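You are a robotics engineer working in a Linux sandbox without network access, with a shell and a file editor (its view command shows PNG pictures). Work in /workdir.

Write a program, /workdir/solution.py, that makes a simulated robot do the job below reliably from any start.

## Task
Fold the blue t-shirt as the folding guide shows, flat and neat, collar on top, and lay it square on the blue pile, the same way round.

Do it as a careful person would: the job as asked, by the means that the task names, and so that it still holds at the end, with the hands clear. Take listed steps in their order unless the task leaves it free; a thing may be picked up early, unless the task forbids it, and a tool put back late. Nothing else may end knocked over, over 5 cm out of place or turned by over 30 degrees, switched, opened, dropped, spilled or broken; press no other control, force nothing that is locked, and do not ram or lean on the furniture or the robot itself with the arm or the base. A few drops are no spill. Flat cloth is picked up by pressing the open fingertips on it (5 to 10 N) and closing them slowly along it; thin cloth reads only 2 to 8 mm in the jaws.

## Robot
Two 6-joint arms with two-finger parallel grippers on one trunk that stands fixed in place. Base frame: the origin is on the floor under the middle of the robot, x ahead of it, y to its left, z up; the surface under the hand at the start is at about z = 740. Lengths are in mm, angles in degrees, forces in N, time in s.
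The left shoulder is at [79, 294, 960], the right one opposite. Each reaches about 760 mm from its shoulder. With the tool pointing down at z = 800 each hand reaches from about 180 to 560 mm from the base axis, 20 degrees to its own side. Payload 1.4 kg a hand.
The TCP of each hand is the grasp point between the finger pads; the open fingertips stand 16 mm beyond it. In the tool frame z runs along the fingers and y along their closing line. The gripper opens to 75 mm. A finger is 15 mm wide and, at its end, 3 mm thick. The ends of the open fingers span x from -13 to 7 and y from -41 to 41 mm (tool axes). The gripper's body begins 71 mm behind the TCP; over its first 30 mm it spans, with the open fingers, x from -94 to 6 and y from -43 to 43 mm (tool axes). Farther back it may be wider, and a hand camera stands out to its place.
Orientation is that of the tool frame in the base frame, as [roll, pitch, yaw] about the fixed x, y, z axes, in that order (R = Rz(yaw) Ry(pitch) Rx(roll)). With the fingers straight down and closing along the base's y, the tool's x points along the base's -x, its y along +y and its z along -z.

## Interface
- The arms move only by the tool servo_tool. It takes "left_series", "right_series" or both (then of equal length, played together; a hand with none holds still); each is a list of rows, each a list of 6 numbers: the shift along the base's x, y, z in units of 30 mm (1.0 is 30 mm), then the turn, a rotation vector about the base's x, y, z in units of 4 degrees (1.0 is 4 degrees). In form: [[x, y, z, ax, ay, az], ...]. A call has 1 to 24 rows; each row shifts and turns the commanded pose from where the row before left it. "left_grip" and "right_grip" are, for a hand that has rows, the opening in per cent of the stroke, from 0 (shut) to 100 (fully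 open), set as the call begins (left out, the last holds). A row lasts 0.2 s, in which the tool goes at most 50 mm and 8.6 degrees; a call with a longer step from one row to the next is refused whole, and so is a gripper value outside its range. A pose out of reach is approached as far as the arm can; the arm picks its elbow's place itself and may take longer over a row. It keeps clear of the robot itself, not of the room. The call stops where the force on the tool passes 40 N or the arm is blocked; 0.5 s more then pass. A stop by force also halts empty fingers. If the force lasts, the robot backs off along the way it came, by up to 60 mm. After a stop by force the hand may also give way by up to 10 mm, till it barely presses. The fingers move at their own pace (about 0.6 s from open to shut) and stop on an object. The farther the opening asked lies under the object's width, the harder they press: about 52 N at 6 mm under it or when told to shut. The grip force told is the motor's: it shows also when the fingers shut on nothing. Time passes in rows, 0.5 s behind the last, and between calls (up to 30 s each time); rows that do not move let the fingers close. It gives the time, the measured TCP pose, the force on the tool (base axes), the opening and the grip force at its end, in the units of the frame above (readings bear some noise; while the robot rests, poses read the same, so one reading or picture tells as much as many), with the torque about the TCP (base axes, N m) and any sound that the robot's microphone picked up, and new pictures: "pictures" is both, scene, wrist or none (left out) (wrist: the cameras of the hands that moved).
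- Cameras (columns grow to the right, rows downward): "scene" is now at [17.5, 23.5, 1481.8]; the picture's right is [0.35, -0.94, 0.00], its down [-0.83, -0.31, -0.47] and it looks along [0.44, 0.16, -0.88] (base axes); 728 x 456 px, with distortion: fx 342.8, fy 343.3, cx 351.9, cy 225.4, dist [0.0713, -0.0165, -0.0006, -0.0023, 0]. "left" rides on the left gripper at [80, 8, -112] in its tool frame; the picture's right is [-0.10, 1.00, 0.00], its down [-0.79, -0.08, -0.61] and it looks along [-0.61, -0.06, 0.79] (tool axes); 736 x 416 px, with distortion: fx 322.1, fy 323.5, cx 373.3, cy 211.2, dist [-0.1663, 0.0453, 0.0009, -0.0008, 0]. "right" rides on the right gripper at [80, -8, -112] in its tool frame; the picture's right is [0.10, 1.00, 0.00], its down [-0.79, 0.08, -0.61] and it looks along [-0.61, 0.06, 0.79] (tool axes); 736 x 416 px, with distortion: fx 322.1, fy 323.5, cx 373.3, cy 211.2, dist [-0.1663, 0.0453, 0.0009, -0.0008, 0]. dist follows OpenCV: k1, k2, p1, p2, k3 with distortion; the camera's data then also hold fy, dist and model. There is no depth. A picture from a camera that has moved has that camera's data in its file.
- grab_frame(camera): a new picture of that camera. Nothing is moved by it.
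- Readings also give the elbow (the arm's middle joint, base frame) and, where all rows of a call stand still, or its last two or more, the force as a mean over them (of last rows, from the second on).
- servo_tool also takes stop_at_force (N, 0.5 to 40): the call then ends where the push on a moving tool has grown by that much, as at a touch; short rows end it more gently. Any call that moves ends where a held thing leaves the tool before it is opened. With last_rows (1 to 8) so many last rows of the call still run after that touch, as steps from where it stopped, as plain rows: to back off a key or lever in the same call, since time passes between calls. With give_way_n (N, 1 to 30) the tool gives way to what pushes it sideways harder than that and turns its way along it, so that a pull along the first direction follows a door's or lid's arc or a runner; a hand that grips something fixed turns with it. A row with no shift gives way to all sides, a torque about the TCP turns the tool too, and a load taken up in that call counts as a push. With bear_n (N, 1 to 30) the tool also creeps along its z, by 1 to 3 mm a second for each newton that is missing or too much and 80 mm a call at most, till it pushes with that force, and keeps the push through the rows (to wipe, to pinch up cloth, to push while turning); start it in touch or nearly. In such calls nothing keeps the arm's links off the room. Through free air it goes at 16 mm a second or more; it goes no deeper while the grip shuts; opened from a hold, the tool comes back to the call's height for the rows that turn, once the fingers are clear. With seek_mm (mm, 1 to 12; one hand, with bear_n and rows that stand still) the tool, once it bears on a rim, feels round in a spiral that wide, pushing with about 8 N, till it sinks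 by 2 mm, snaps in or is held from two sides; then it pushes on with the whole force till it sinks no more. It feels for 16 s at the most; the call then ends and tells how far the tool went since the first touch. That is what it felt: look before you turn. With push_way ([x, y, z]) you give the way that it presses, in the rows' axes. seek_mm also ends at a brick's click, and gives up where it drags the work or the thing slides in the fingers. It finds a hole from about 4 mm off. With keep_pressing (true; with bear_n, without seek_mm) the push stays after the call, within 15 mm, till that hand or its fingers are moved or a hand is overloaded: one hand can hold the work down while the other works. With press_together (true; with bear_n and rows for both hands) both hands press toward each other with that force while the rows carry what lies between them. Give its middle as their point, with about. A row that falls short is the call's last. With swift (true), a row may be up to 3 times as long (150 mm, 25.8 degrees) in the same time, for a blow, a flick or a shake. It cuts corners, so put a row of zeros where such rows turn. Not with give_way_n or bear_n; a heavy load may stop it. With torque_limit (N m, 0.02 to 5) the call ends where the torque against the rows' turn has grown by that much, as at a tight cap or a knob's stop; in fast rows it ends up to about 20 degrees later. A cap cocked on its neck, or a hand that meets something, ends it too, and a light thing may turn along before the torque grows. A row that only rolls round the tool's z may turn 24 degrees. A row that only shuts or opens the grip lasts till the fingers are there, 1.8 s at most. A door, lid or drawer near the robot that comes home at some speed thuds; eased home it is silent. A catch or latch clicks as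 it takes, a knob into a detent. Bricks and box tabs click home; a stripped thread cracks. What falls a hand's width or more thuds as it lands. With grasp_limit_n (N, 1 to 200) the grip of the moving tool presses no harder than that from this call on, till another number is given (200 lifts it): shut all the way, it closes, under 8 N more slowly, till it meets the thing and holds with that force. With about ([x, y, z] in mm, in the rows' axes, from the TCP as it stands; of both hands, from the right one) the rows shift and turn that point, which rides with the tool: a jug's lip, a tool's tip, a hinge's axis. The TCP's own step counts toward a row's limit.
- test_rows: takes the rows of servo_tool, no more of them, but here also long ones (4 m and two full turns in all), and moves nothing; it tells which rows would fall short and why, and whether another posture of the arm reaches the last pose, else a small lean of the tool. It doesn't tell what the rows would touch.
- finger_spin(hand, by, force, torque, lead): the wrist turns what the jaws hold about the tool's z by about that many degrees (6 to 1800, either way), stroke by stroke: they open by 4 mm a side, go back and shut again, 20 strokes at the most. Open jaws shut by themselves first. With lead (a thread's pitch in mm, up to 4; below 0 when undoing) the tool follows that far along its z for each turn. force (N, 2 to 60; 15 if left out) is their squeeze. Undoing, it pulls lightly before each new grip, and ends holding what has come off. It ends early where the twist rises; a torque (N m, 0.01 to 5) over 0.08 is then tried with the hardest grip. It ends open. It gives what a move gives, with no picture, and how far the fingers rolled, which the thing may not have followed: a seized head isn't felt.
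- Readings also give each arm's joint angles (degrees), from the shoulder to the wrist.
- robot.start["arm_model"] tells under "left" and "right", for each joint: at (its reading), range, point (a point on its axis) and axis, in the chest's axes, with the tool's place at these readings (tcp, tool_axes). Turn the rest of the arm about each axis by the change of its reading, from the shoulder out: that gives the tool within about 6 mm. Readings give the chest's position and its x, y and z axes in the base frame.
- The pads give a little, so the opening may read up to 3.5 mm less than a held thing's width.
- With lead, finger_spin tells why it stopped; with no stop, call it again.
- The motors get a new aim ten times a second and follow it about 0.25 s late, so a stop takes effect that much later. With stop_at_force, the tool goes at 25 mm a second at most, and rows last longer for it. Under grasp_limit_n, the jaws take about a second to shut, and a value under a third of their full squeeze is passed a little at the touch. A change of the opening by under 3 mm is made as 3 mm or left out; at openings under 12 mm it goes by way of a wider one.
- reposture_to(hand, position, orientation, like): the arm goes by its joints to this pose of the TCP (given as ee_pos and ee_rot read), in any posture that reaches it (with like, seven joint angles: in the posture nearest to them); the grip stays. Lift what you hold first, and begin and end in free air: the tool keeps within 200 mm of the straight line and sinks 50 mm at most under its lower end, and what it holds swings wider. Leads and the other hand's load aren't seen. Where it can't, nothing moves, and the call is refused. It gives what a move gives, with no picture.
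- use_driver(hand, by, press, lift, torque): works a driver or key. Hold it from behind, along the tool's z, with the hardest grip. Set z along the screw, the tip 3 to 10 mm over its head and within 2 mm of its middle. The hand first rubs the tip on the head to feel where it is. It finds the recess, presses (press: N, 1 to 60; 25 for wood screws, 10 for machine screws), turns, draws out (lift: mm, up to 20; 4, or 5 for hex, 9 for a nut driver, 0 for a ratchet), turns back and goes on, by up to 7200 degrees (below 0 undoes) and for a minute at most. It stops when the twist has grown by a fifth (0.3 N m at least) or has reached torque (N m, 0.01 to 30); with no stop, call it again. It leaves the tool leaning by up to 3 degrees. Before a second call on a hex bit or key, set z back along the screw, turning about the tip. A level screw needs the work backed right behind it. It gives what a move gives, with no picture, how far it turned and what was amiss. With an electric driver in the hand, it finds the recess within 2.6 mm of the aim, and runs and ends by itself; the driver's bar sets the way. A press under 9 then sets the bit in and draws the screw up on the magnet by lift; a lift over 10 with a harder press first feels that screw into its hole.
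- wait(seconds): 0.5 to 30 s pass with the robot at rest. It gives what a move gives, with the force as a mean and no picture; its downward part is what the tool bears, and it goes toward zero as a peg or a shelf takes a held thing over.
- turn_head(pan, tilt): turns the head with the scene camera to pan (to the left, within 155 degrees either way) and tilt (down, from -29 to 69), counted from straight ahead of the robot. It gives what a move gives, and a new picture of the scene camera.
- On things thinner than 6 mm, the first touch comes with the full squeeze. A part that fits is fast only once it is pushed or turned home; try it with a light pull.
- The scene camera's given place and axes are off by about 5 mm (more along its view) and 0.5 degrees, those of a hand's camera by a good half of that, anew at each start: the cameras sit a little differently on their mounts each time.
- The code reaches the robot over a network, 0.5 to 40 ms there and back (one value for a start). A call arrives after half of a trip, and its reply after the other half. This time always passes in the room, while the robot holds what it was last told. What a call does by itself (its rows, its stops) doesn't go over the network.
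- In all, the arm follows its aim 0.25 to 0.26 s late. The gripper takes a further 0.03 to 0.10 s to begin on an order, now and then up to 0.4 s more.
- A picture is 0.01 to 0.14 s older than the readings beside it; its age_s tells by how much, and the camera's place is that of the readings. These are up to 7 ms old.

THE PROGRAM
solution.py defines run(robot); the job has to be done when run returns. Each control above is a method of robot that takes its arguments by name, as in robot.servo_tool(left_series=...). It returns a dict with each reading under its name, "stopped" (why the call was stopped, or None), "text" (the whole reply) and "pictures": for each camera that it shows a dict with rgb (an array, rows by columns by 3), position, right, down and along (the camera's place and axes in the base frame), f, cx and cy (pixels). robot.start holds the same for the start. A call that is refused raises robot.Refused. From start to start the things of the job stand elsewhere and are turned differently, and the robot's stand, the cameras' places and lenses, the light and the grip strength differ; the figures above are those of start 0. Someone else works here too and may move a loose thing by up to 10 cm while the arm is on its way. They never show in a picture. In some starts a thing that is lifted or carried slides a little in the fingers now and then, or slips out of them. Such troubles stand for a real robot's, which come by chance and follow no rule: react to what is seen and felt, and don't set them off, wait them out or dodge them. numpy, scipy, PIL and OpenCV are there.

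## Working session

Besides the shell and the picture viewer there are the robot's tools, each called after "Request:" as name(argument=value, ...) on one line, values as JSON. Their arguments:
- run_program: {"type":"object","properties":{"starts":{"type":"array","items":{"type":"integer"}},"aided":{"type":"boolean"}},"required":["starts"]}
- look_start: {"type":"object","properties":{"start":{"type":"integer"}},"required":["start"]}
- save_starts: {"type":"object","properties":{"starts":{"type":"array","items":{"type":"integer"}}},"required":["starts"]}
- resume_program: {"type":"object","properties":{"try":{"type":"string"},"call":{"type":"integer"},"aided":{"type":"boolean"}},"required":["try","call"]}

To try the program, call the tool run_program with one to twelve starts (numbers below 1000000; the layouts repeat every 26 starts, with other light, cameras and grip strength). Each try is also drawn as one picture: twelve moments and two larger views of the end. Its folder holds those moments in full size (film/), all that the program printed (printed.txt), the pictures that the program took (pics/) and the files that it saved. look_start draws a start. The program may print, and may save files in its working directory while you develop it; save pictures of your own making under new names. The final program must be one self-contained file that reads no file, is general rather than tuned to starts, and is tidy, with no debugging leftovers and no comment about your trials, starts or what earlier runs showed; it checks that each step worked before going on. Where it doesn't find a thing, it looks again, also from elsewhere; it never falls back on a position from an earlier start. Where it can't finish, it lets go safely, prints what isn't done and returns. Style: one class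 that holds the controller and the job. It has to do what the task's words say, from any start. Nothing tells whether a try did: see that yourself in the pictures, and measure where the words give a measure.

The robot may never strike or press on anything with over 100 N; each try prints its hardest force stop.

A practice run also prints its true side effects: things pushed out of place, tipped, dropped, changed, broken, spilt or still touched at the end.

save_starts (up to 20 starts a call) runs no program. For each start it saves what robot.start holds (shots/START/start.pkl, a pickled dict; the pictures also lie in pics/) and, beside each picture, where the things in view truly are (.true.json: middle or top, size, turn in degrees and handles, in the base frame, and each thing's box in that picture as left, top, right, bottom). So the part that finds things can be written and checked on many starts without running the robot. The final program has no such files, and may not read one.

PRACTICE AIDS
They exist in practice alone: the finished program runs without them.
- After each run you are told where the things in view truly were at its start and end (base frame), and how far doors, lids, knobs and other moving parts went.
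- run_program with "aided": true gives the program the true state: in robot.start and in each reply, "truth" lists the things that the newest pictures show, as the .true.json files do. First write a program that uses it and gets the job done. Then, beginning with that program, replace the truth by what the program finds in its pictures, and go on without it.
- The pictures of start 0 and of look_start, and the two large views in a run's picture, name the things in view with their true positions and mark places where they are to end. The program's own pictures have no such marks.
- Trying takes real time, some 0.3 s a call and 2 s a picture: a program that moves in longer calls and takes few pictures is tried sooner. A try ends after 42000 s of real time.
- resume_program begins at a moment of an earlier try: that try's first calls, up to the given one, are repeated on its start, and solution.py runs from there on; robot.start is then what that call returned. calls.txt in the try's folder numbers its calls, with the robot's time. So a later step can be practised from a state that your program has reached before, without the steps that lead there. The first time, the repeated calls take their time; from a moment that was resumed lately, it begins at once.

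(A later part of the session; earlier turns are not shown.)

```bash
cd /workdir; cat solution.py | sed -n 1,520p
```

```text
"""Folds the blue t-shirt as the guide shows and lays it on the blue pile.

Points on the table are complex numbers x + iy (mm). A frame is a pair (origin, heading): in the shirt's frame the real
part runs from the hem to the collar and the imaginary part to the left. Heights count from the table.
"""
from types import SimpleNamespace

import cv2
import numpy as np
from scipy.optimize import least_squares
from scipy.spatial import cKDTree
from scipy.spatial.transform import Rotation

TABLE = 740.0
FINGERTIP = 16.0                                    # beyond the TCP
NEAREST = 208.0                                     # the least x at which a hand works clear of the robot's base
HEM_X = 218.0                                       # the least x at which the hem can be taken
PILE_X = 310.0                                      # the least x at which the laid shirt keeps clear of that base
HANDS = ('left', 'right')
SIDE = {'left': 1, 'right': -1}
SHOULDER = {'left': 60 + 300j, 'right': 60 - 300j}
JOINTS = [0, 1, 3, 4, 5, 6]                         # the third of the seven readings is no joint
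CAMERA = np.array([80, 0, -112])                    # the parts of a hand that stand out most, in the tool's frame
WRIST = np.array([-44, 0, -130])

# The left half of the spread shirt, from the hem's corner round the sleeve to the middle of the collar.
BODY = [165j, 261 + 165j, 250 + 204j, 333 + 256j, 342 + 253j, 394 + 166j]
COLLAR = [429 + 78j, 444 + 54j, 433 + 28j, 430]
# The left half of a folded shirt, from its middle.
FOLDED = [-115, -113 + 80j, -100 + 89j, 84 + 89j, 104 + 51j, 93 + 26j, 90]
PILE_HEIGHT = 60.0
PACKET = 222 + 182j                                 # the folded shirt's length and width
PIVOT = -22 + 7j                                    # where on it a hand takes all its layers along best
HEM_CREASE = 83                                     # the aims for the side folds, from the shirt's middle line
SLEEVE_CREASE = 91
PRINT_LEAD = 20                                     # how much nearer to the collar its print lies than on the pile
LAID_END = -90                                      # where the hands end on the pile, from its middle
HEM_END = 364                                       # where the hands end with the hem, from where it lay


class Failed(Exception):
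    """A step that could not be done."""


def turn(degrees):
    return np.exp(1j * np.radians(degrees))


def unit(z):
    return z / abs(z)


def out_of(frame, points):
    return frame[0] + frame[1] * points


def into(frame, points):
    return (points - frame[0]) / frame[1]


def close_to(frame, other, slack):
    return abs(frame[0] - other[0]) < slack and abs(np.angle(frame[1] / other[1], deg=True)) < slack / 2


def xy(points):
    return np.stack([np.real(points), np.imag(points)], -1)


def lifted(points, height):
    return np.stack(np.broadcast_arrays(np.real(points), np.imag(points), TABLE + height), -1)


def ring(left, right):
    return np.r_[left, np.conj(right)[::-1]]


def along(polygon, step=1.0):
    """Points all round a closed polygon."""
    return np.concatenate([np.linspace(a, b, max(1, int(abs(b - a) / step)), endpoint=False)
                           for a, b in zip(polygon, np.roll(polygon, -1))])


def disc(radius):
    return cv2.getStructuringElement(cv2.MORPH_ELLIPSE, (2 * int(round(radius)) + 1,) * 2)


def pose(tip, height, heading, lean=0j):
    """The TCP's pose with the fingertips at a place. The fingers close across the heading; lean tells where to and by
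    how many degrees they point away from straight down."""
    rotation = (Rotation.from_rotvec([np.imag(lean), -np.real(lean), 0], degrees=True)
                * Rotation.from_rotvec([0, 0, np.angle(heading)])).as_matrix() @ np.diag([-1.0, 1.0, -1.0])
    return lifted(tip, height) - FINGERTIP * rotation[:, 2], rotation


def parts(position, rotation):
    """The tip, height, heading and lean of a pose."""
    tip, fingers = position + FINGERTIP * rotation[:, 2], rotation[:, 2]
    lean = np.degrees(np.arctan2(np.hypot(*fingers[:2]), -fingers[2])) * np.exp(1j * np.arctan2(fingers[1], fingers[0]))
    roll = pose(0j, 0, 1, lean)[1].T @ rotation
    return complex(*tip[:2]), tip[2] - TABLE, complex(roll[0, 0], -roll[1, 0]), lean


class ShirtFolder:
    def __init__(self, robot):
        self.robot = robot
        self.state = robot.start
        self.offset = {hand: np.zeros(3) for hand in HANDS}     # a hand's reading less its place as the head sees it
        self.hem_offset = None                      # the left hand's offset when it leans away from its shoulder
        self.aim = {hand: self.measured(hand) for hand in HANDS}
        self.arms = {hand: {key: np.array(value) for key, value in robot.start['arm_model'][hand].items()}
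                     for hand in HANDS}
        self.chest = np.array([0.0, 0.0, robot.start['chest position'][2]])
        self.scene = self.shirt = self.packet = self.pile = None
        self.home = None                            # the pile's own place, once it has been moved
        self.pile_height = PILE_HEIGHT
        self.uppermost = 0j, 1                      # the frame of the pile's uppermost shirt in the pile's frame
        self.halves = {1: BODY, -1: BODY}           # each half's outline; None while it is being folded

    # ---- the arms' geometry ----

    def forward(self, hand, angles):
        """The tool's position and rotation, and a point on and the direction of each joint's axis."""
        arm = self.arms[hand]
        rotation, shift, points, axes = np.eye(3), self.chest - self.offset[hand], [], []
        turns = Rotation.from_rotvec(arm['axis'][JOINTS] * (angles - arm['at'][JOINTS])[:, None], degrees=True)
        for point, axis, step in zip(arm['point'][JOINTS], arm['axis'][JOINTS], turns.as_matrix()):
            points.append(rotation @ point + shift)
            axes.append(rotation @ axis)
            shift = shift + rotation @ (point - step @ point)
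            rotation = rotation @ step
        return rotation @ arm['tcp'] + shift, rotation @ arm['tool_axes'].T, np.array(points), np.array(axes)

    def solve(self, hand, poses):
        """The joint angles at the last of these poses, or None if one of them is out of easy reach."""
        low, high = self.arms[hand]['range'][JOINTS].T + np.array([[3], [-3]])
        low[2] = 20
        bearing = np.angle(complex(*poses[0][0][:2]) - SHOULDER[hand], deg=True)
        angles = np.array([-SIDE[hand] * bearing, 40, 100, 40, 90, 0])
        for position, rotation in poses:
            for _ in range(25):
                p, r, points, axes = self.forward(hand, angles)
                error = np.r_[position - p, 200 * Rotation.from_matrix(rotation @ r.T).as_rotvec()]
                if np.linalg.norm(error) < 0.5:
                    break
                jacobian = np.vstack([np.cross(axes, p - points).T, 200 * axes.T])
                step = np.degrees(np.linalg.solve(jacobian.T @ jacobian + 100 * np.eye(6), jacobian.T @ error))
                angles = np.clip(angles + step * min(1, 25 / np.abs(step).max()), low, high)
            else:
                return None
        return angles

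    def swing(self, hand, goal, start=None, steps=4):
        """Poses that lead evenly, by the joints, to a goal, from a start or else from where the hand is."""
        a, b = self.solve(hand, [start or self.aim[hand]]), self.solve(hand, [goal])
        if a is None or b is None:
            return [goal] * steps
        return [self.forward(hand, a + (b - a) * i / steps)[:2] for i in range(1, steps)] + [goal]

    def easy(self, hand, tip, height, heading, lean=0j):
        """That pose, leaning or else turned away from the shoulder as much more as the arm's reach asks for."""
        outward = unit(tip - SHOULDER[hand])
        sense = np.sign((outward / heading).imag)
        for extra in range(0, 81, 5):
            for stance in (heading, lean + extra * outward), (heading * turn(sense * min(extra, 30)), lean):
                if self.solve(hand, [pose(tip + 10 * outward, height, *stance)]) is not None:
                    return pose(tip, height, *stance)
        return pose(tip, height, heading, lean)

    # ---- motion ----

    def measured(self, hand):
        return (self.state[hand + '_ee_pos'] - self.offset[hand],
                Rotation.from_euler('xyz', self.state[hand + '_ee_rot'], degrees=True).as_matrix())

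    def lag(self, hand):
        return self.measured(hand)[0] - self.aim[hand][0]

    def correct(self, hand, error):
        self.offset[hand] = self.offset[hand] + error
        self.aim[hand] = self.aim[hand][0] - error, self.aim[hand][1]

    def holds(self, hands, least=0.9):
        return all(least < self.state[hand + '_gripper_width'] < 9.5 for hand in hands)

    def shifted(self, hand, shift=0j, rise=0):
        return self.aim[hand][0] + np.r_[xy(shift), rise], self.aim[hand][1]

    def move(self, paths, speed=245, rest=0, opening=None, pictures='none', **options):
        """Leads the hands through their poses together. Tells whether they got to the end."""
        rows, aim = {hand: [] for hand in paths}, dict(self.aim)
        for goals in zip(*paths.values()):
            steps = [np.r_[p - aim[hand][0], Rotation.from_matrix(r @ aim[hand][1].T).as_rotvec(degrees=True)]
                     for hand, (p, r) in zip(paths, goals)]
            seconds = max(max(np.linalg.norm(s[:3]) / speed, np.linalg.norm(s[3:]) / 42) for s in steps)
            count = max(1, int(np.ceil(seconds / 0.2)))
            for hand, step, goal in zip(paths, steps, goals):
                rows[hand] += [list(step / count / [30, 30, 30, 4, 4, 4])] * count
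                aim[hand] = goal
        if opening is not None:
            options.update({hand + '_grip': opening / 0.75 for hand in paths})
        rows = {hand + '_series': series + [[0] * 6] * rest for hand, series in rows.items()}
        total = len(next(iter(rows.values())))
        for first in range(0, total, 24):
            self.servo(pictures=pictures if first + 24 >= total else 'none', **options,
                       **{name: series[first:first + 24] for name, series in rows.items()})
            if self.state['stopped'] or 'out of reach' in self.state['text']:
                self.aim.update({hand: self.measured(hand) for hand in paths})
                return False
        self.aim = aim
        return True

    def servo(self, **arguments):
        self.state = self.robot.servo_tool(**arguments)

    def stay(self, hands, rows, **options):
        return self.move({hand: [self.aim[hand]] for hand in hands}, rest=rows - 1, **options)

    def park(self, hands=HANDS):
        """Takes the hands up and aside, out of the head's view of the work; singly, if they are in each other's way."""
        places = {'left': pose(260 + 470j, 194, turn(20)), 'right': pose(200 - 600j, 194, turn(-30))}
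        for group in [hands] + [[hand] for hand in hands[::-1]] + [hands]:
            paths = {}
            for hand in group:
                tip, height, heading, lean = parts(*self.aim[hand])
                up = self.easy(hand, tip, max(height, 130), heading, lean)
                paths[hand] = [up] + self.swing(hand, places[hand], up)
            if self.move(paths) and len(group) == len(hands):
                self.aim.update({hand: self.measured(hand) for hand in hands if np.linalg.norm(self.lag(hand)[:2]) > 7})
                return
        raise Failed('an arm cannot be taken aside')

    # ---- seeing ----

    @staticmethod
    def project(picture, points):
        rays = points - picture['position']
        depth = np.maximum(rays @ picture['along'], 1e-3)
        x, y = rays @ picture['right'] / depth, rays @ picture['down'] / depth
        k1, k2, p1, p2, k3 = picture['dist']
        r2 = x * x + y * y
        gain = 1 + r2 * (k1 + r2 * (k2 + r2 * k3))
        column = picture['f'] * (x * gain + 2 * p1 * x * y + p2 * (r2 + 2 * x * x)) + picture['cx']
        row = picture['fy'] * (y * gain + p1 * (r2 + 2 * y * y) + 2 * p2 * x * y) + picture['cy']
        return [np.where(r2 < 3, value, -1e4).astype(np.float32) for value in (column, row)]

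    def view(self, picture, height, corner=120 - 760j, size=760 + 1320j, grain=1.5):
        """A picture laid onto a level plane, with masks of blue cloth and bare table and the edge between them."""
        def blueness(image):
            return (image[..., 2] - image[..., 0]) / (image.sum(-1) + 15)

        grid = corner + np.arange(0, size.real, grain)[:, None] + 1j * np.arange(0, size.imag, grain)
        column, row = self.project(picture, lifted(grid, height))
        image = cv2.GaussianBlur(picture['rgb'].astype(np.float32), (0, 0), 0.7)
        counts, levels = np.histogram(blueness(image), np.arange(0.11, 0.4, 0.01))
        cloth_level = levels[counts.argmax()] + 0.005 if counts.max() > 300 else 0.2
        inside = (column > 1) & (row > 1) & (column < image.shape[1] - 2) & (row < image.shape[0] - 2)
        image = cv2.remap(image, column, row, cv2.INTER_LINEAR)
        blue, light = blueness(image) - cloth_level, image.mean(-1)
        core = cv2.morphologyEx(np.uint8((blue > -0.11) & inside), cv2.MORPH_OPEN, disc(3 / grain))
        table = cv2.morphologyEx(np.uint8((blue < -0.285) & inside & (light > 35)), cv2.MORPH_OPEN, disc(2 / grain))
        cloth = np.uint8(blue > -0.21) & cv2.dilate(core, disc(4 / grain))
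        rim = (cloth > cv2.erode(cloth, disc(1))) & (cv2.dilate(table, disc(6 / grain)) > 0)
        return SimpleNamespace(picture=picture, height=height, corner=corner, grain=grain, grid=grid, blue=blue,
                               light=light, cloth=cloth, table=table, edge=grid[rim])

    @staticmethod
    def fill(view, polygon):
        mask = np.zeros(view.cloth.shape, np.uint8)
        return cv2.fillPoly(mask, [np.int32(np.round(xy((polygon - view.corner) / view.grain)[:, ::-1]))], 1)

    @staticmethod
    def sample(view, image, points):
        index = np.float32(xy(np.atleast_2d(points - view.corner) / view.grain))
        return cv2.remap(np.float32(image), index[..., 1], index[..., 0], cv2.INTER_LINEAR)

    @staticmethod
    def fit(edge, model, frame, reaches=(20, 12, 8, 5)):
        """Moves a frame till its model lies on the edge. Also gives the share of the model that has edge on it."""
        def moved(x):
            return frame[0] + complex(x[0], x[1]), frame[1] * turn(x[2] / 4)

        tree, x = cKDTree(xy(model)), np.zeros(3)
        for reach in reaches:
            near = edge[tree.query(xy(into(moved(x), edge)))[0] < reach]
            if len(near) < 20:
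                return frame, 0.0
            x = least_squares(lambda x: np.r_[tree.query(xy(into(moved(x), near)))[0], 0.03 * x], x,
                              loss='soft_l1', f_scale=2, max_nfev=20).x
        return moved(x), np.mean(cKDTree(xy(into(moved(x), edge))).query(xy(model))[0] < 4)

    def search(self, view, outline, known, headings):
        """The frame in which an outline covers cloth best. known tells which places round the outline count."""
        grain, reach = 4 * view.grain, 340
        size, middle = int(reach / grain), complex(outline.real.max() + outline.real.min()) / 2
        image = cv2.copyMakeBorder((np.float32(view.cloth) - view.table)[::4, ::4], *[size] * 4, cv2.BORDER_CONSTANT)
        steps = np.arange(-size, size + 1) * grain
        best = (-np.inf, None)
        for heading in headings:
            shape = np.zeros((2 * size + 1,) * 2, np.uint8)
            cv2.fillPoly(shape, [np.int32(np.round(xy((outline - middle) * heading / grain)[:, ::-1])) + size], 1)
            places = (steps[:, None] + 1j * steps) / heading + middle
            weight = (2.0 * shape - cv2.dilate(shape, disc(4))) * known(places)
            _, score, _, (j, i) = cv2.minMaxLoc(cv2.matchTemplate(image, np.float32(weight), cv2.TM_CCORR))
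            if score > best[0]:
                best = score, (view.corner + grain * complex(i, j) - middle * heading, heading)
        return best[1]

    def find_print(self, view):
        """The frame of a folded shirt that lies face up, from the white words and the yellow bar under them."""
        solid = cv2.morphologyEx(view.cloth, cv2.MORPH_CLOSE, disc(20 / view.grain))
        marks = np.uint8(view.blue < -0.12) & cv2.erode(solid, disc(12 / view.grain))
        count, labels = cv2.connectedComponents(cv2.dilate(marks, disc(10 / view.grain)))
        best = (0, None)
        headings = self.pile[1] * turn(np.arange(-60, 61, 3)) if self.pile else turn(np.arange(-180, 180, 3))
        for label in range(1, count):
            mark = (labels == label) & (marks > 0)
            points = view.grid[mark]
            if not 900 < len(points) * view.grain ** 2 < 6000:
                continue
            if best[1] is None and self.pile_height > PILE_HEIGHT and abs(points.mean() - self.pile[0]) < 100:
                ahead = into(self.pile, points).real        # by the upper word, should a ridge hide the bar
                best = 0, (points[ahead > ahead.max() - 30], self.pile[1], 13)
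            blue = view.blue[mark]
            for heading in headings:
                local = into((points.mean(), heading), points)
                bar = local.real < np.percentile(local.real, 1) + 10
                score = bar.sum() * (blue[bar].mean() < blue[~bar].mean() + 0.03)
                if 65 < np.ptp(local.imag[bar]) < 105 and 50 < np.ptp(local.real) < 90 and score > best[0]:
                    best = score, (points[bar], heading, 65)
        if best[1] is None:
            return None
        line, heading, to_middle = best[1]
        heading = heading * np.sqrt(unit(-np.sum(((line - line.mean()) / heading) ** 2)))
        return line.mean() + (to_middle - 5j) * heading, heading

    def pile_mask(self, view):
        """What the pile hides in a view."""
        eye = view.picture['position'] - [0, 0, TABLE]
        foot, outline = complex(*eye[:2]), out_of(self.pile, ring(FOLDED, FOLDED))
        rings = [foot + (outline - foot) * (eye[2] - view.height) / max(eye[2] - height, 10)
                 for height in (0, self.pile_height)]
        hull = cv2.convexHull(np.float32(xy(np.concatenate(rings))))[:, 0]
        return cv2.dilate(self.fill(view, hull[:, 0] + 1j * hull[:, 1]), disc(14 / view.grain))

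    def look(self, height=3):
        """A new view of the table from the head, with the pile blanked out. Tells whether the pile was seen."""
        picture = self.robot.grab_frame(camera='scene')['pictures']['scene']
        seen = self.find_print(self.view(picture, self.pile_height, grain=2))
        if seen:
            self.pile = out_of(seen, into(self.uppermost, 0)), seen[1] / self.uppermost[1]
        view = self.scene = self.view(picture, height)
        if self.pile:
            pile = self.pile_mask(view)
            view.bare = view.cloth & (1 - pile)
            view.edge = view.edge[self.sample(view, pile, view.edge)[0] == 0]
        return seen is not None

    def table_edge(self):
        """The x of the table's near edge."""
        table = (self.scene.table > 0) & (abs(self.scene.grid.imag) < 350)
        bright = self.scene.light > 0.7 * np.median(self.scene.light[table])
        return np.percentile(self.scene.grid.real[table & bright], 0.5)

    def find_shirt(self):
        """Finds the shirt's frame in the newest view, by those parts of its outline that are known."""
        def known(points):
            return np.all([(side * points.imag < 60) | (half is not None) for side, half in self.halves.items()], 0)

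        outline = ring(*[list(self.halves[side] or [90j]) + COLLAR for side in (1, -1)])
        model = along(outline)
        model, share = model[known(model)], 0
        if self.shirt:
            frame, share = self.fit(self.scene.edge, model, self.shirt)
        if share < 0.7:
            headings = self.shirt[1] * turn(np.arange(-36, 37, 6)) if self.shirt else turn(np.arange(-180, 180, 6))
            other, better = self.fit(self.scene.edge, model, self.search(self.scene, outline, known, headings))
            if better > share:
                frame, share = other, better
        if share > 0.4:
            self.shirt = frame
        return share

    def locate(self, hand, picture, point):
        """Matches a hand's picture with the head's round a point: the shift between them, and how well they agree."""
        def signed(view):
            return np.where(view.cloth, 1.0, -1.0 * cv2.dilate(view.table, disc(3)))

        size, slack = 60, 45
        near = self.view({**picture, 'position': picture['position'] - self.offset[hand]}, self.scene.height,
                         point - size * (1 + 1j), (2 * size + 0.5) * (1 + 1j), 1)
        bell = np.exp(-0.5 * (np.arange(-size, size + 1) / 30) ** 2)
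        patch = np.float32(signed(near) * (1 - self.pile_mask(near)) * np.outer(bell, bell))
        steps = np.arange(-size - slack, size + slack + 1)
        far = self.sample(self.scene, signed(self.scene), point + steps[:, None] + 1j * steps)
        shifts = np.arange(-slack, slack + 1)[:, None] + 1j * np.arange(-slack, slack + 1)
        scores = cv2.matchTemplate(cv2.GaussianBlur(far, (0, 0), 1.5), patch, cv2.TM_CCORR) - 0.3 * abs(shifts) ** 2
        return -shifts.flat[scores.argmax()], scores.max() / max(np.abs(patch).sum(), 500)

    def look_for(self, thing, found):
        """Looks till a thing is found, with the head turned another way if need be."""
        for pan, tilt in ((15, 55), (-30, 55), (0, 45), (-8, 62)):
            if found(self.look()):
                return
            self.state = self.robot.turn_head(pan=pan, tilt=tilt)
        raise Failed(thing + ' is not to be seen')

    def see_shirt(self):
        self.look_for('the shirt or the pile', lambda _: self.pile and self.find_shirt() > 0.4)

    def rim(self, side, first=-30, last=440):
        """The edge of one half of the shirt, in the shirt's frame and mirrored to the left."""
        points = into(self.shirt, self.scene.edge)
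        points = points.real + 1j * side * points.imag
        return points[(points.real > first) & (points.real < last) & (points.imag > 40) & (points.imag < 290)]

    def on_shirt(self, side, point):
        return out_of(self.shirt, complex(point.real, side * point.imag))

    def see_packet(self, heading):
        """Finds the folded shirt on the table: its frame near a heading, its size, and its cloth in that frame."""
        self.look(4)
        mask = cv2.morphologyEx(self.scene.bare, cv2.MORPH_OPEN, disc(3))
        count, labels, stats, _ = cv2.connectedComponentsWithStats(mask)
        if count < 2:
            raise Failed('the folded shirt is not to be seen')
        cloth = self.scene.grid[labels == 1 + stats[1:, cv2.CC_STAT_AREA].argmax()]
        (x, y), _, angle = cv2.minAreaRect(np.float32(xy(cloth)))
        frame = complex(x, y), max(turn(angle + np.arange(4) * 90), key=lambda h: (h / heading).real)
        low, high = [complex(*np.percentile(xy(into(frame, cloth)), share, 0)) for share in (3, 97)]
        frame = out_of(frame, (low + high) / 2), frame[1]
        self.packet = SimpleNamespace(frame=frame, size=(high - low) / 0.94, cloth=into(frame, cloth))

    def see_strip(self, frame, height):
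        """The cloth that lies along the axis of a frame, in that frame."""
        self.look(height)
        cloth = into(frame, self.scene.grid[cv2.morphologyEx(self.scene.bare, cv2.MORPH_OPEN, disc(2)) > 0])
        cloth = cloth[(abs(cloth.imag) < 160) & (cloth.real < 425)]
        if len(cloth) < 1000:
            raise Failed('the shirt is not to be seen')
        return cloth

    # ---- handling cloth ----

    def press(self, paths, force, **options):
        """Leads the hands through their poses while they bear down on what is under them."""
        done = self.move(paths, bear_n=force, push_way=[0, 0, -1], **options)
        for hand in paths:
            self.aim[hand] = self.shifted(hand, rise=self.measured(hand)[0][2] - self.aim[hand][0][2] - 4 * done)
        return done

    def touch(self, hands):
        """Lowers the hands, step by step, till they rest on what is under them."""
        for _ in range(16):
            loads = {hand: self.state[hand + '_ft_force'][2] for hand in hands}
            hands = [hand for hand, load in loads.items() if not 5 < load < 15]
            if not hands:
                return True
            self.move({hand: [self.shifted(hand, rise=np.clip((loads[hand] - 10) / 3, -3, 1.5))] for hand in hands})
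        return False

    def pinch(self, grips, bite, opening, tilt, thickness=3):
        """Pinches cloth by an edge: one finger pins it, bite away from the edge, and the other one comes in to it,
        kept low by the tilt. grips gives each hand's (edge, outward normal, heading, pitch). Gives the places that
        are pinned, or None if the cloth is not there as the head saw it."""
        def over(hand, height):
            edge, normal, heading, pitch = grips[hand]
            return pose(edge - normal * (bite - half.real), level + height, heading, pitch * heading - tilt * normal)

        half = opening / 2 * turn(tilt)
        level = max(half.imag + 1, thickness - half.imag)
        paths = {hand: self.swing(hand, self.easy(hand, *parts(*over(hand, 110)))) + [over(hand, 24)] for hand in grips}
        if not self.move(paths, opening=opening, pictures='wrist'):
            return None
        pictures = self.state['pictures']
        lags = {hand: self.lag(hand) * [0.5, 0.5, 1] for hand in grips}
        for touched in (False, True):               # the felt height of the table sharpens what the pictures tell
            found = {hand: self.locate(hand, pictures[hand], grip[0]) for hand, grip in grips.items()}
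            if min(match for _, match in found.values()) < 0.75:
                return None
            for hand, (shift, _) in found.items():
                self.correct(hand, np.r_[xy(shift), 0])
            if touched and max(abs(shift) for shift, _ in found.values()) < 6:
                break
            paths = {hand: [self.shifted(hand, rise=16), over(hand, 16)] * touched for hand in grips}
            for hand in grips:
                position, rotation = over(hand, 4 if touched else 12)
                paths[hand].append((position - lags[hand], rotation))
            if not (self.move(paths, speed=100) and self.touch(grips)):
                return None
            for hand in grips:
                self.correct(hand, [0, 0, parts(*self.measured(hand))[1] - level])
        places = {hand: parts(*self.measured(hand))[0] - grip[1] * half.real for hand, grip in grips.items()}
        paths = {hand: [self.shifted(hand, heading * 3 * (pitch < 0) - normal * half.real, -0.6 * half.imag)]
                 for hand, (_, normal, heading, pitch) in grips.items()}
        if not (self.press(paths, 11, speed=40, opening=0, rest=1, grasp_limit_n=45) and self.holds(grips, -1)):
            self.stay(grips, 2, opening=0, grasp_limit_n=200)
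        return places

    def pitch_for(self, hand, place, heading, lean, pitches):
        """The first of these pitches at which a hand reaches a place on the table, if any."""
        beyond = place + 15 * unit(place - SHOULDER[hand])
        for pitch in pitches:
            descent = [pose(beyond, height, heading, lean + pitch * heading) for height in (30, 0)]
            if self.solve(hand, descent) is not None:
                return pitch
        return None

    def let_go(self, hands):
        self.stay(hands, 1, opening=max(22, *[min(75, self.state[hand + '_gripper_width']) for hand in hands]))
        self.move({hand: [self.easy(hand, *parts(*self.shifted(hand, rise=45)))] for hand in hands}, speed=100)
        self.park(hands)

    def slide(self, places, shift, opening):
        """Presses open fingertips on the shirt and draws it along the table."""
        paths = {}
        for hand, place in places.items():
            far = max(place, place + shift, key=lambda point: abs(point - SHOULDER[hand]))
            stance = parts(*self.easy(hand, far, 0, unit(far - SHOULDER[hand])))[2:]
            paths[hand] = self.swing(hand, self.easy(hand, place, 70, *stance)) + [pose(place, 11, *stance)]
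        if self.move(paths, opening=opening) and self.touch(places):
```

```bash
cd /workdir; cat solution.py | sed -n 520,1012p
```

```text
        if self.move(paths, opening=opening) and self.touch(places):
            self.press({hand: [self.shifted(hand, shift)] for hand in places}, 6, speed=60)
        self.park(list(places))
        self.shirt = self.shirt[0] + 0.7 * shift, self.shirt[1]
        self.see_shirt()

    def hem_x(self):
        return min(self.on_shirt(side, 80j).real + self.offset[hand][0] for hand, side in SIDE.items())

    def catch(self):
        """A place on the foot of what stands on the tips of the collar, if anything does."""
        other = cv2.morphologyEx(1 - (self.scene.table | self.scene.cloth), cv2.MORPH_OPEN, disc(8))
        other = into(self.shirt, self.scene.grid[other > 0])
        other = other[(abs(other.real - 460) < 60) & (abs(other.imag) < 200)]
        if abs(other.real + 1j * abs(other.imag) - COLLAR[1]).min(initial=np.inf) > 8.5:
            return None
        return out_of(self.shirt, other[(other.real + abs(other.imag - other.imag.mean())).argmin()])

    def free_collar(self):
        """Holds the shirt down and eases the guide off its collar, which would drag it along."""
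        foot = self.catch()
        for depth in (24, 36):
            if self.catch() is None:
                return
            pusher, holder = sorted(HANDS, key=lambda hand: abs(foot - SHOULDER[hand]))
            hem = self.on_shirt(SIDE[holder], 55 + 45j)
            hover, hold = [self.easy(holder, hem, height, self.shirt[1]) for height in (70, 11)]
            height, *stance = self.low(pusher, foot + depth, 20, unit(foot - SHOULDER[pusher]), 0j)
            push = [pose(foot + 0.3 * (height - 20) + step, height, *stance) for step in (-20, depth, -20)]
            above = self.easy(pusher, foot - 20, height + 40, *stance)
            if (self.move({holder: self.swing(holder, hover) + [hold]}, opening=75) and self.touch([holder])
                    and self.move({pusher: self.swing(pusher, above)}, opening=60)):
                self.move({pusher: push}, speed=60)
            self.park([pusher])
            self.park([holder])
            self.see_shirt()

    def make_room(self, places, opening, slack):
        """Draws the shirt away, by places near its shoulders, if its hem lies too near the robot's base."""
        for allowed in (slack, 7):
            short = HEM_X - self.hem_x()
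            if short <= allowed:
                return
            points = [out_of(self.shirt, place) for place in places]
            hands = HANDS if len(points) == 2 else [HANDS[int(points[0].imag < 0)]]
            self.slide(dict(zip(hands, points)), short + 5, opening)

    def draw_near(self):
        """Draws the spread shirt nearer, by places near its hem, if it lies far."""
        spare = self.hem_x() - max(HEM_X + 25, self.table_edge() + 25)
        if spare > 25:
            self.slide({hand: self.on_shirt(side, 50 + 115j) for hand, side in SIDE.items()}, -spare, 50)

    # ---- sides and sleeves in ----

    def low(self, hand, tip, height, heading, lean):
        """A pose just over the cloth, leaning as its reach asks for and high enough for the hand's camera."""
        heading, lean = parts(*self.easy(hand, tip, 50, heading, lean))[2:]
        return max(height, 40 - pose(tip, 0, heading, lean)[1][2] @ CAMERA), heading, lean

    def turn_in(self, hand, edge, normal, goal, goal_normal, grip, height, back=0):
        """Takes the cloth by an edge and carries that edge over to a goal, like a page. Tells whether it got there."""
        place = edge - normal * (grip[0] - grip[1] / 2)
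        heading, last = [1j * n * np.sign((1j * n).real) for n in (normal, goal_normal)]
        pitches = np.interp(place.real, [200, 290], [-18, 0]), 0, 10, 20, 30, 36, 42
        pitch = self.pitch_for(hand, place, heading, -grip[2] * normal, pitches)
        places = None if pitch is None else self.pinch({hand: (edge, normal, heading, pitch)}, *grip)
        if places is None or not self.holds([hand]):
            return False
        start = places[hand]
        end = out_of((goal, goal_normal), np.conj(into((edge, normal), start)))
        drop, _, lean = self.low(hand, end + 15 * goal_normal, height, last, min(pitch, 0) * last - back * goal_normal)
        way, path = (end - start) / self.shirt[1], []
        for share in np.arange(1, 11) / 10:
            gone = complex(way.real * min(1, 3 * share), way.imag * (0.35 * (1 - np.cos(np.pi * share)) + 0.3 * share))
            arch = 0.4 * abs(way) * np.sin(np.pi * share) + drop * share
            path.append(self.easy(hand, start + self.shirt[1] * gone, arch, heading * (last / heading) ** share,
                                  pitch * heading * (1 - share) + lean * share))
        return self.move({hand: path}, speed=200) and self.holds([hand], 0.5)

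    def draw(self, hand, shift):
        tip, *stance = parts(*self.shifted(hand, shift))
        self.move({hand: [pose(tip, *self.low(hand, tip, *stance))]}, speed=120)

    def lay_off(self, hand, shift):
        """Lets an edge go and brushes it down."""
        self.stay([hand], 1, opening=22)
        self.draw(hand, shift)

    def fold_corner(self, side):
        hand = HANDS[side < 0]
        for bite, opening, tilt in ((26, 36, 3), (28, 42, 7), (35, 30, 0), (32, 48, 4), (44, 40, 2), (0, 0, 0)):
            corner = max(self.rim(side, -30, 90), key=lambda point: point.imag - 0.4 * point.real, default=0j)
            if corner.imag < 118 and self.halves[side] is None:
                return
            if not opening:
                raise Failed('the hem\'s corner cannot be folded in')
            outward = 1j * side * self.shirt[1]
            tab = max(16, NEAREST - self.on_shirt(side, 165j).real, NEAREST - self.on_shirt(side, 30j).real)
            edge = self.on_shirt(side, corner + 6 - 4j if corner.real > 20 and corner.imag < 158 else tab + 165j)
            gap = abs(along(out_of(self.pile, ring(FOLDED, FOLDED))) - edge).min()
            grip = max(bite, opening + 34 - gap), opening, tilt
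            goal = self.on_shirt(side, tab + 1j * (2 * HEM_CREASE - 165))
            if self.turn_in(hand, edge, outward, goal, -outward, grip, 24, 10):
                self.lay_off(hand, -15 * outward)
            self.let_go([hand])
            self.halves[side] = None
            self.see_shirt()

    def find_cuff(self, side):
        """A point on the cuff near its outer end, and the cuff's direction, in the terms of rim."""
        rim, cuff = self.rim(side, 170, 400), unit(BODY[2] - BODY[3])
        tip = max(rim, key=lambda point: point.imag + 0.15 * point.real, default=0j)
        gap = abs(rim - tip)
        hem = rim[(gap > 18) & (gap < 80) & (rim.real < tip.real - 0.5 * gap)]
        if len(hem) < 10:
            return BODY[3] + 31 * cuff, cuff
        run = cuff * np.sqrt(unit(np.sum(((hem - hem.mean()) / cuff) ** 2)))
        return hem.mean() + run * (((tip - hem.mean()) / run).real + 35), run

    def fold_sleeve(self, side):
        hand, cuff = HANDS[side < 0], unit(BODY[2] - BODY[3])
        for grip in ((16, 28, 0), (18, 30, 0), (24, 38, 6), (35, 30, 0)):
            edge, run = self.find_cuff(side)
            goal = np.conj(BODY[3] + 35 * cuff) + 2j * (SLEEVE_CREASE + 14)
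            origin, inward = self.shirt[0], -1j * side * self.shirt[1]
            skew = turn(np.interp(abs(self.on_shirt(side, edge) - SHOULDER[hand]), [520, 620], [0, -45]))
            normal, last = [self.on_shirt(side, n) - origin for n in (-1j * run * skew, np.conj(-1j * cuff * skew))]
            edge, goal = self.on_shirt(side, edge), self.on_shirt(side, goal)
            if self.turn_in(hand, edge, normal, goal, last, grip, 34 - 7 * side):
                self.look()
                rim = self.rim(side, 190, 410)
                widths = (rim.imag + 0.08 * (400 - rim.real))[rim.imag < 140]
                slack = 2 * (np.percentile(widths, 70) - SLEEVE_CREASE) if len(widths) > 10 else 30
                self.draw(hand, np.clip(slack, 14, 50) * inward)
                self.lay_off(hand, 15 * inward)
            self.let_go([hand])
            self.see_shirt()
            if np.sum(self.rim(side, 170, 400).imag > 170) < 15:
                return
        raise Failed('a sleeve cannot be folded in')

    def fold_side(self, side):
        self.fold_corner(side)
        self.fold_sleeve(side)
        self.fold_corner(side)                      # in case it fell back
        rim = self.rim(side, 20, 400)
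        slope, width = np.polyfit(rim.real, rim.imag, 1) if len(rim) > 50 else (0, SLEEVE_CREASE)
        self.halves[side] = [1j * width, 420 + 1j * (width + 420 * slope)]

    # ---- hem up to the collar ----

    def take_end(self, left, right, end, grip, least):
        """Pinches the near (-1) or far (1) end of the cloth at two places and tries the grips with a small lift.
        Gives their middle and half their distance, or None."""
        across, grips = unit(left - right), {}
        normal = -1j * end * across
        for (hand, side), edge in zip(SIDE.items(), (left, right)):
            pitch = self.pitch_for(hand, edge - normal * (grip[0] - grip[1] / 2), -side * across, -grip[2] * normal,
                                   (25 if abs(left - right) > 134 else 30, 30, 34, 38, 42))
            if pitch is None:
                return None
            grips[hand] = edge, normal, -side * across, pitch
        places = self.pinch(grips, *grip)
        if places and self.holds(HANDS, least):
            middle, half = (places['left'] + places['right']) / 2, abs(places['left'] - places['right']) / 2
            up, down = [self.abreast(half, [(middle, -1j * across, height, 0)]) for height in (34, 12)]
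            if self.move(up, speed=150) and self.holds(HANDS, 0.8 * least):
                return middle, half
            self.move(down, speed=150)
        return self.let_go(HANDS)

    def abreast(self, half, way):
        """Poses of the hands side by side. Each step of the way is (middle, heading, height, forward lean) and may
        add by how much the left hand leads (forward + i up) and the right one lags."""
        def place(hand, side, middle, heading, height, lean, lead=0j):
            return self.easy(hand, middle + side * (lead.real + 1j * half) * heading, height + side * lead.imag,
                             -1j * side * heading, (lean - 30j * side) * heading)

        return {hand: [place(hand, side, *step) for step in way] for hand, side in SIDE.items()}

    def carry(self, half, way):
        if not self.move(self.abreast(half, way), speed=150):
            raise Failed('the hands were stopped while carrying the shirt')

    def carry_taut(self, half, way):
        """Carries, then draws the hands apart till the cloth holds them back. Gives half their new span."""
        def span(place):
            return np.linalg.norm(place('left')[0] - place('right')[0])

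        self.carry(half, way)
        for _ in range(4):
            if span(self.aim.get) - span(self.measured) > 6:
                break
            half += 3
            self.carry(half, way[-1:])
        return half

    def take_hem(self):
        """Takes the narrowed shirt by both ends of its hem. Gives the grips' middle and half their span."""
        for grip in ((28, 36, 2, 7), (30, 40, -2, 7), (32, 44, 7, 7), (38, 32, 0, 7)):
            self.make_room([385], 30, 7)
            places = [self.on_shirt(side, 1j * max(self.halves[side][0].imag - 24, 54)) for side in (1, -1)]
            held = self.take_end(*places, -1, grip, 1.25)
            if held:
                self.hem_offset = self.offset['left']
                return held[0], held[1] + 3
            self.see_shirt()
        raise Failed('the hem cannot be taken')

    def fold_hem(self):
        def arc(aside=0, lead=0):
            first, last, shares = complex(-fold, lift), complex(end - fold, drop), np.arange(1, 9) / 8
            return [(top + (fold + spoke.real + 1j * aside * share) * heading, heading, spoke.imag, 20 - 40 * share,
                     lead * unit(spoke)) for spoke, share in zip(first * (last / first) ** shares, shares)]

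        lift, drop, at_sleeves = 200, 34, dict(self.offset)
        (middle, half), heading = self.take_hem(), self.shirt[1]
        top = middle + (240 - middle.real) * heading
        self.carry(half, [(middle, heading, 70, 10), (top, heading, lift, 20)])
        cloth = self.see_strip((top, heading), 3)
        origin = np.percentile(cloth.real, 99.9) - 442
        shoulders = np.percentile(cloth.imag[cloth.real > origin + 370], [1, 99])
        if np.ptp(shoulders) > 150:
            heading = heading * unit(origin + 390 + 1j * shoulders.mean())
        fold, end = origin + 215, origin + HEM_END
        for hand in HANDS:                          # out at the collar the arms stand much as they did at the sleeves
            self.correct(hand, (at_sleeves[hand] - self.offset[hand]) * [0.5, 0.6, 1])
        way = arc()
        self.carry(half, way)
        cloth = self.see_strip(way[-1][:2], 20)
        sides = cloth.imag[abs(cloth.real + 15) < 25]
        left = np.clip((sides.max(initial=0) + sides.min(initial=0)) / 2, -15, 15)
        skew = np.clip(sum(side * cloth.real[side * cloth.imag > 45].min(initial=0) for side in (1, -1)), -25, 25)
        if abs(left) > 9 or abs(skew) > 10:         # one grip is deeper or farther in than the other: lay it anew
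            self.carry(half, way[-2:2:-1])
            way = arc(-1.5 * left, -0.7 * skew)
            self.carry(half, way[3:])
        self.stay(HANDS, 1, opening=24)
        self.carry(half, [(way[-1][0] + 20 * heading, *way[-1][1:])])
        self.park()
        self.see_packet(heading)
        if abs(self.packet.size - PACKET) > 55:
            raise Failed('the hem did not come to lie at the collar')

    # ---- turn over, on the pile ----

    def turn_round(self):
        """Turns the folded shirt on the table, under the left hand's spread fingertips, till its fold lies far."""
        goal = max(353, self.table_edge() + 111) + 115j, turn(172)
        for slack in (1, 1, 1.2, 1.5):
            pivot, heading = out_of(self.packet.frame, PIVOT), self.packet.frame[1]
            angle = (np.angle(goal[1] / heading, deg=True) + 120) % 360 - 120
            if abs(angle) < 14 * slack and abs(pivot - goal[0]) < 28 * slack:
                return
            shift, arm = goal[0] - pivot, pivot - SHOULDER['left']
            shift += unit(shift) * min(10, 0.3 * abs(shift))
            pitch, windup = [np.interp(abs(arm), [465, 500, 570], values) for values in ([0, 15, 32], [105, 55, 35])]
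            angle = min(1.04 * angle + np.copysign(13, angle), windup + 108 + np.angle((arm + shift) / arm, deg=True))
            first = unit(arm) * turn(-min(angle / 2, windup))

            def stage(height, share, back=0):
                way = first * turn(angle * share - back)
                return pose(pivot + shift * share, height, way, pitch * max(0, 1 - 2 * share) * way)

            above = self.swing('left', self.easy('left', pivot, 80, first, pitch * first))
            if self.move({'left': above + [stage(20, 0)]}, opening=75) and self.touch(['left']):
                level = parts(*self.aim['left'])[1]
                untwist = stage(level, 1, np.copysign(13, angle))       # the upper layers run ahead of the lower ones
                self.press({'left': [stage(level, share) for share in np.arange(1, 13) / 12] + [untwist]}, 6)
            self.park(['left'])
            self.see_packet(goal[1])
        raise Failed('the folded shirt cannot be turned round')

    def plan_push(self, goal, lever, gap):
        """The one push on a side of the pile that brings it nearest to a goal: for each stage the right hand's poses,
        and where the pile gets to. Between the spread fingers it goes the way that it faces, like a cart."""
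        def beside(frame, away, height):
            outward = normal * frame[1]
            tip = frame[0] + outward * (abs(110 * normal.real + 88 * normal.imag) + away)
            if normal == -1:
                return pose(tip, height, -outward, -38 * outward)
            arm = tip - SHOULDER['right']
            lean = np.interp(abs(arm) + 0.4 * height, [450, 600], [0, 34]) * unit(arm) - 12 * outward
            sideways = (lean / outward).imag
            return pose(tip + 0.9j * sideways * outward, height + 0.65 * abs(sideways), outward, lean)

        def stage(frames, first):
            bend = np.angle(frames[-1][1] / frames[0][1], deg=True) / abs(frames[-1][0] - frames[0][0])
            aside = 1j * np.clip(75 * bend, -20, 20)                        # farther out, a finger would slip off
            steps = (0, first, 120), (0, first, 6), (0, 0, 10), (1, 0, 10), (2, 0, 10), (2, 28, 10), (2, 28, 130)
            return [beside(frames[index], away + aside, height) for index, away, height in steps]

        sides = [1j, -1, -1j] + [1] * (self.pile_height == PILE_HEIGHT)     # never over the laid shirt
        normals, bends, swerves, lengths, shares = np.meshgrid(
            sides, np.r_[np.linspace(-0.2, 0.2, 9), -0.5, -0.35, 0.35, 0.5], np.linspace(-0.27, 0.27, 7),
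            np.arange(15, 400, 8), np.linspace(0, 1, 7), indexing='ij')
        headings = self.pile[1] * turn(lengths * shares * (bends + swerves * (1 - shares)))
        origins = self.pile[0] - normals * lengths / 6 * (headings.cumsum(-1) - (headings + self.pile[1]) / 2)
        misses = np.hypot(abs(origins - goal[0]), lever * abs(headings - goal[1]))
        misses = (misses + 25 * abs(bends) + 15 * abs(swerves))[..., -1]
        pushes = [kind + (misses[kind].argmin(),) for kind in np.ndindex(misses.shape[:3])]
        for push in sorted(pushes, key=lambda push: misses[push]):
            normal, frames = normals[push][0], list(zip(origins[push], headings[push]))
            stages = stage(frames[:3], gap), stage(frames[2:5], 28), stage(frames[4:], 28)
            path = stages[0][:-1] + stages[1][1:-1] + stages[2][1:]
            nearest = min((position + rotation @ part)[0] for position, rotation in path for part in (CAMERA, WRIST))
            if nearest > 232 and self.solve('right', path) is not None:
                return stages, frames[2::2]
        raise Failed('the pile is out of reach')

    def push(self, stages, ends):
        """Pushes the pile's lowest shirt, feeling for the table before each stage. Tells whether it got to the end."""
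        if not self.move({'right': self.swing('right', stages[0][0])}, opening=75):
            return False
        for stage, end, most, trend in zip(stages, ends, (16, 9, 9), (-0.3, 0.4, 0.4)):
            sag = np.clip(self.lag('right'), [0, 0, -6], [0, 0, 1.5])
            path = [(position - sag, rotation) for position, rotation in stage[1:-1]]
            if not (self.move({'right': path[:1]}, speed=110) and self.touch(['right'])):
                return False
            felt = parts(*self.measured('right'))[1] - 38 * abs(path[0][1][2, 1])
            if felt > most:                         # that is a shirt, not the table
                return False
            self.correct('right', [0, 0, felt])
            rises = np.linspace(0, [0, 0, trend * felt], len(path))     # the readings' error changes along the way
            if not self.move({'right': [(p + rise, r) for (p, r), rise in zip(path, rises)]}, speed=110):
                return False
            self.pile = end
            if self.pile_height == PILE_HEIGHT and self.look() and not close_to(self.pile, end, 44):
                return False
        return self.move({'right': stages[-1][-1:]}, speed=110)

    def shift_pile(self, goal, lever, arrived):
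        """Pushes the pile along the table toward a goal till it has arrived, within a slack that grows. The longer
        the lever, the more the heading counts beside the place."""
        stops = 0
        for slack in (22, 31, 35, 38, 41, 43, 45):
            if arrived(self.pile, slack):
                return
            if stops == 3 or slack == 45:
                break
            self.correct('right', -self.offset['right'])
            gap = 74 if stops else 54
            stages, ends = self.plan_push(goal, lever, gap)
            if abs(ends[-1][0] - self.pile[0]) < 30 and not arrived(ends[-1], 40):
                back = goal[0] - 200j * np.sign(goal[0].imag + 330)         # there is no room to steer: back up
                stages, ends = self.plan_push((back, goal[1]), lever, gap)
            stops += not self.push(stages, ends)
            self.park(['right'])
            self.look_for('the pile', bool)
        raise Failed('the pile cannot be pushed to its place')

    def take_fold(self):
        """Takes the folded shirt by both ends of its fold. Gives the grips' middle, half their span and its length."""
        for grip in ((32, 44, 13, 6), (34, 46, 9, 6), (36, 48, 12, 6), (36, 46, 4, 6)):
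            self.see_packet(self.packet.frame[1])
            frame, cloth = self.packet.frame, self.packet.cloth
            end = np.percentile(cloth.real, 1) - 2
            band = cloth.imag[cloth.real < end + 28]
            places = [complex(max(end, cloth.real[abs(cloth.imag - aside) < 4].min(initial=0) - 3), aside)
                      for aside in (band.min() + 23, band.max() - 23)]      # the fold may lie aslant
            held = self.take_end(*out_of(frame, np.array(places)), 1, grip, 3)
            if held:
                return held[0], held[1] + 6, cloth.real.max() - end
        raise Failed('the folded shirt cannot be taken')

    def over_pile(self, place, height, share, lead):
        """A step of the hands' way over the pile. They lean by a share of what the robot's base leaves room for."""
        middle = out_of(self.pile, place + 7j * (1 - 0.7 * share))
        nearest = middle.real - abs(((lead + 75j) * self.pile[1]).real)
        return middle, self.pile[1], PILE_HEIGHT + height, share * np.interp(nearest, [178, 252], [-3, 22]), lead

    def in_reach(self, pile, slack):
        """Whether both hands reach over a pile, and it leaves them room at the folded shirt."""
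        arm = out_of(pile, -105 - 80j) - SHOULDER['right']
        return (np.angle(pile[1] / arm, deg=True) < np.interp(abs(arm), [220, 320], [10, 24])
                and abs(out_of(pile, 145 + 74j) - SHOULDER['left']) < 668 + 0.75 * slack
                and self.packet.frame[0].imag - out_of(pile, ring(FOLDED, FOLDED)).imag.max() > 211 - slack / 2)

    def collar_miss(self, bare):
        """By how much the collar's end of the shirt that is being laid lies beyond and to the left of its place, and
        by how many degrees it is turned. bare is the pile's edge as it was without the shirt."""
        view = self.view(self.robot.grab_frame(camera='scene')['pictures']['scene'], PILE_HEIGHT + 5)
        new, edge = cKDTree(xy(bare)).query(xy(view.edge))[0] > 4, into(self.pile, view.edge)
        collar = edge.real[(abs(edge.imag) < 60) & (abs(edge.real - 120) < 60)]
        sides = edge.imag[new & (abs(edge.imag) < 170) & (abs(edge.real - 120) < 55)]
        if len(collar) == 0:
            return 0, 0, 0
        left, right = sides.max(initial=80), sides.min(initial=-80)
        if self.sample(view, view.cloth | view.table, out_of(self.pile, 100 + 1j * np.arange(65, 110))).mean() < 0.5:
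            left = right + 190                      # the left hand hides that shoulder
        model = along(ring(COLLAR, COLLAR) - COLLAR[-1], 3)
        necks, angles = np.meshgrid(np.arange(80, 140, 2)[:, None] + 1j * np.arange(-44, 45, 2), np.arange(-14, 15))
        guesses = out_of((necks[..., None], turn(angles[..., None])), model[model.real > -0.5])
        gaps = cKDTree(xy(edge)).query(xy(guesses), distance_upper_bound=8)[0].clip(0, 8).mean(-1)
        middle = (left + right) / 2
        middle += 0.3 * (necks.flat[gaps.argmin()].imag - 3 - middle) * (gaps.min() < 2.5)
        return np.median(collar) - 105, middle, angles.flat[gaps.argmin()] * (gaps.min() < 4.5)

    def draw_straight(self, half, end, lead, bare):
        """Draws the laid shirt back by its fold, step by step, and steers it till its collar lies on the pile's."""
        for share in (0.8, 0.8, 0.9, 1, 1, 1, 1):
            beyond, left, angle = self.collar_miss(bare)
            hands = into(self.pile, np.mean([parts(*self.measured(hand))[0] for hand in HANDS])).real
            pull = max(0, share * (0.75 * max(beyond, 2 * beyond - 6) + 0.25 * (hands - LAID_END)))
            shift = 0.3 * (3.5 * angle - left) * (abs(angle) > 2)
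            if pull < 2 and max(abs(left), 1.25 * abs(angle)) < max(5, 3 - beyond):
                return
            pull = min(pull, end.real - LAID_END + 17)
            lead = np.clip(lead + np.clip(0.4 * (left + shift), -pull - 3, pull + 3), -26, 26)
            end = complex(end.real - pull, np.clip(end.imag + shift, -7, 7))
            if not self.move(self.abreast(half, [self.over_pile(end, 24, 1, lead)]), speed=60):
                return

    def lay_on_pile(self):
        """Lifts the shirt by its fold, so that it turns over, draws its collar onto the pile's far end and lays the
        rest down, face up."""
        middle, half, length = self.take_fold()
        bare = self.view(self.scene.picture, PILE_HEIGHT + 5).edge
        heading, end = -self.packet.frame[1], -62
        self.carry(half, [(middle + out * heading, heading, height, 0)
                          for out, height in ((-20, 110), (-30, 180), (-30, PILE_HEIGHT + length + 25))])
        # Over the pile the left arm stands much as it did at the hem, so its readings are off in the same way.
        error = self.hem_offset - self.offset['left']
        self.correct('left', error * [0.8, 0.8, 1.25])
        lead = np.clip(-0.65 * error[2], -9, 9)     # fingertips that lie lower than they read also lie farther out
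        steps = ((145, length + 25, 0), (145, length - 55, 0), (85, length - 70, 0.2), (20, length - 118, 0.4),
                 (end + 24, 56, 0.8), (end, 24, 1))
        way = [self.over_pile(*step, lead) for step in steps]
        half = self.carry_taut(self.carry_taut(half, way[:1]), way[1:])
        self.draw_straight(half, end, lead, bare)
        self.stay(HANDS, 1, opening=32)
        back = -np.clip(self.pile[0].real - 305, 0, 10) * self.pile[1]
        self.move({hand: [self.shifted(hand, back, 14)] for hand in HANDS}, speed=90)
        self.park()
        self.check_laid(bare)

    def check_laid(self, bare):
        beyond, left, angle = self.collar_miss(bare)
        under, self.pile_height = self.pile, PILE_HEIGHT + 22
        seen = self.look()
        self.pile, self.uppermost = under, (into(under, self.pile[0]), self.pile[1] / under[1])
        if not seen or abs(self.uppermost[0] - PRINT_LEAD) > 35 or max(abs(beyond), abs(left), 1.5 * abs(angle)) > 17:
            raise Failed('the shirt did not come to lie square on the pile')
        edge = into(self.pile, self.view(self.scene.picture, PILE_HEIGHT + 5).edge)
        if np.sum((abs(edge.real - 40) < 80) & (abs(edge.imag) > 125) & (abs(edge.imag) < 200)) > 15:
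            raise Failed('a side of the shirt has come unfolded')

    def put_pile_back(self):
        if self.home:
            home, self.home = self.home, None
            goal = complex(max(home[0].real, PILE_X), home[0].imag), home[1]
            self.shift_pile(goal, 115, lambda pile, slack: close_to(pile, home, slack))

    def work(self):
        self.park()
        self.state = self.robot.turn_head(pan=-8, tilt=62)
        self.see_shirt()
        self.free_collar()
        self.draw_near()
        self.make_room([375 + 115j, 375 - 115j], 50, 0)
        self.fold_side(1)
        self.fold_side(-1)
        self.fold_hem()
        self.turn_round()
        self.home = self.pile
        x, y = np.clip(self.pile[0].real - 50, 320, 430), min(-200, self.packet.frame[0].imag - 318)
        self.shift_pile((complex(x, y), turn(np.interp(x, [320, 400, 430], [-5, 0, 8]))), 160, self.in_reach)
        self.lay_on_pile()
        self.put_pile_back()

    def give_up(self):
        """Sets down what the hands hold, takes them away and puts the pile back."""
        for hand in HANDS:
            self.aim[hand] = self.measured(hand)
        held = [hand for hand in HANDS if self.state[hand + '_gripper_width'] < 20]
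        if held:
            down = {hand: [self.shifted(hand, rise=min(0, 110 - parts(*self.aim[hand])[1]))] for hand in held}
            self.move(down, speed=100)
            self.stay(held, 1, opening=30)
        self.park()
        self.put_pile_back()

    def run(self):
        for step, undone in ((self.work, 'The job is not finished:'), (self.give_up, 'Tidying up is not finished:')):
            try:
                return step()
            except (Failed, self.robot.Refused) as trouble:
                print(undone, trouble)


def run(robot):
    ShirtFolder(robot).run()
```

```bash
cd /workdir/runs; for d in 118_start*; do echo $d; grep -i -E "miss|beyond|collar" $d/printed.txt | cut -c1-140 | head -12; done
```

```text
118_start1001
118_start1002
118_start862
118_start900
118_start923
118_start949
118_start953
118_start961
118_start966
118_start974
118_start978
118_start993
```

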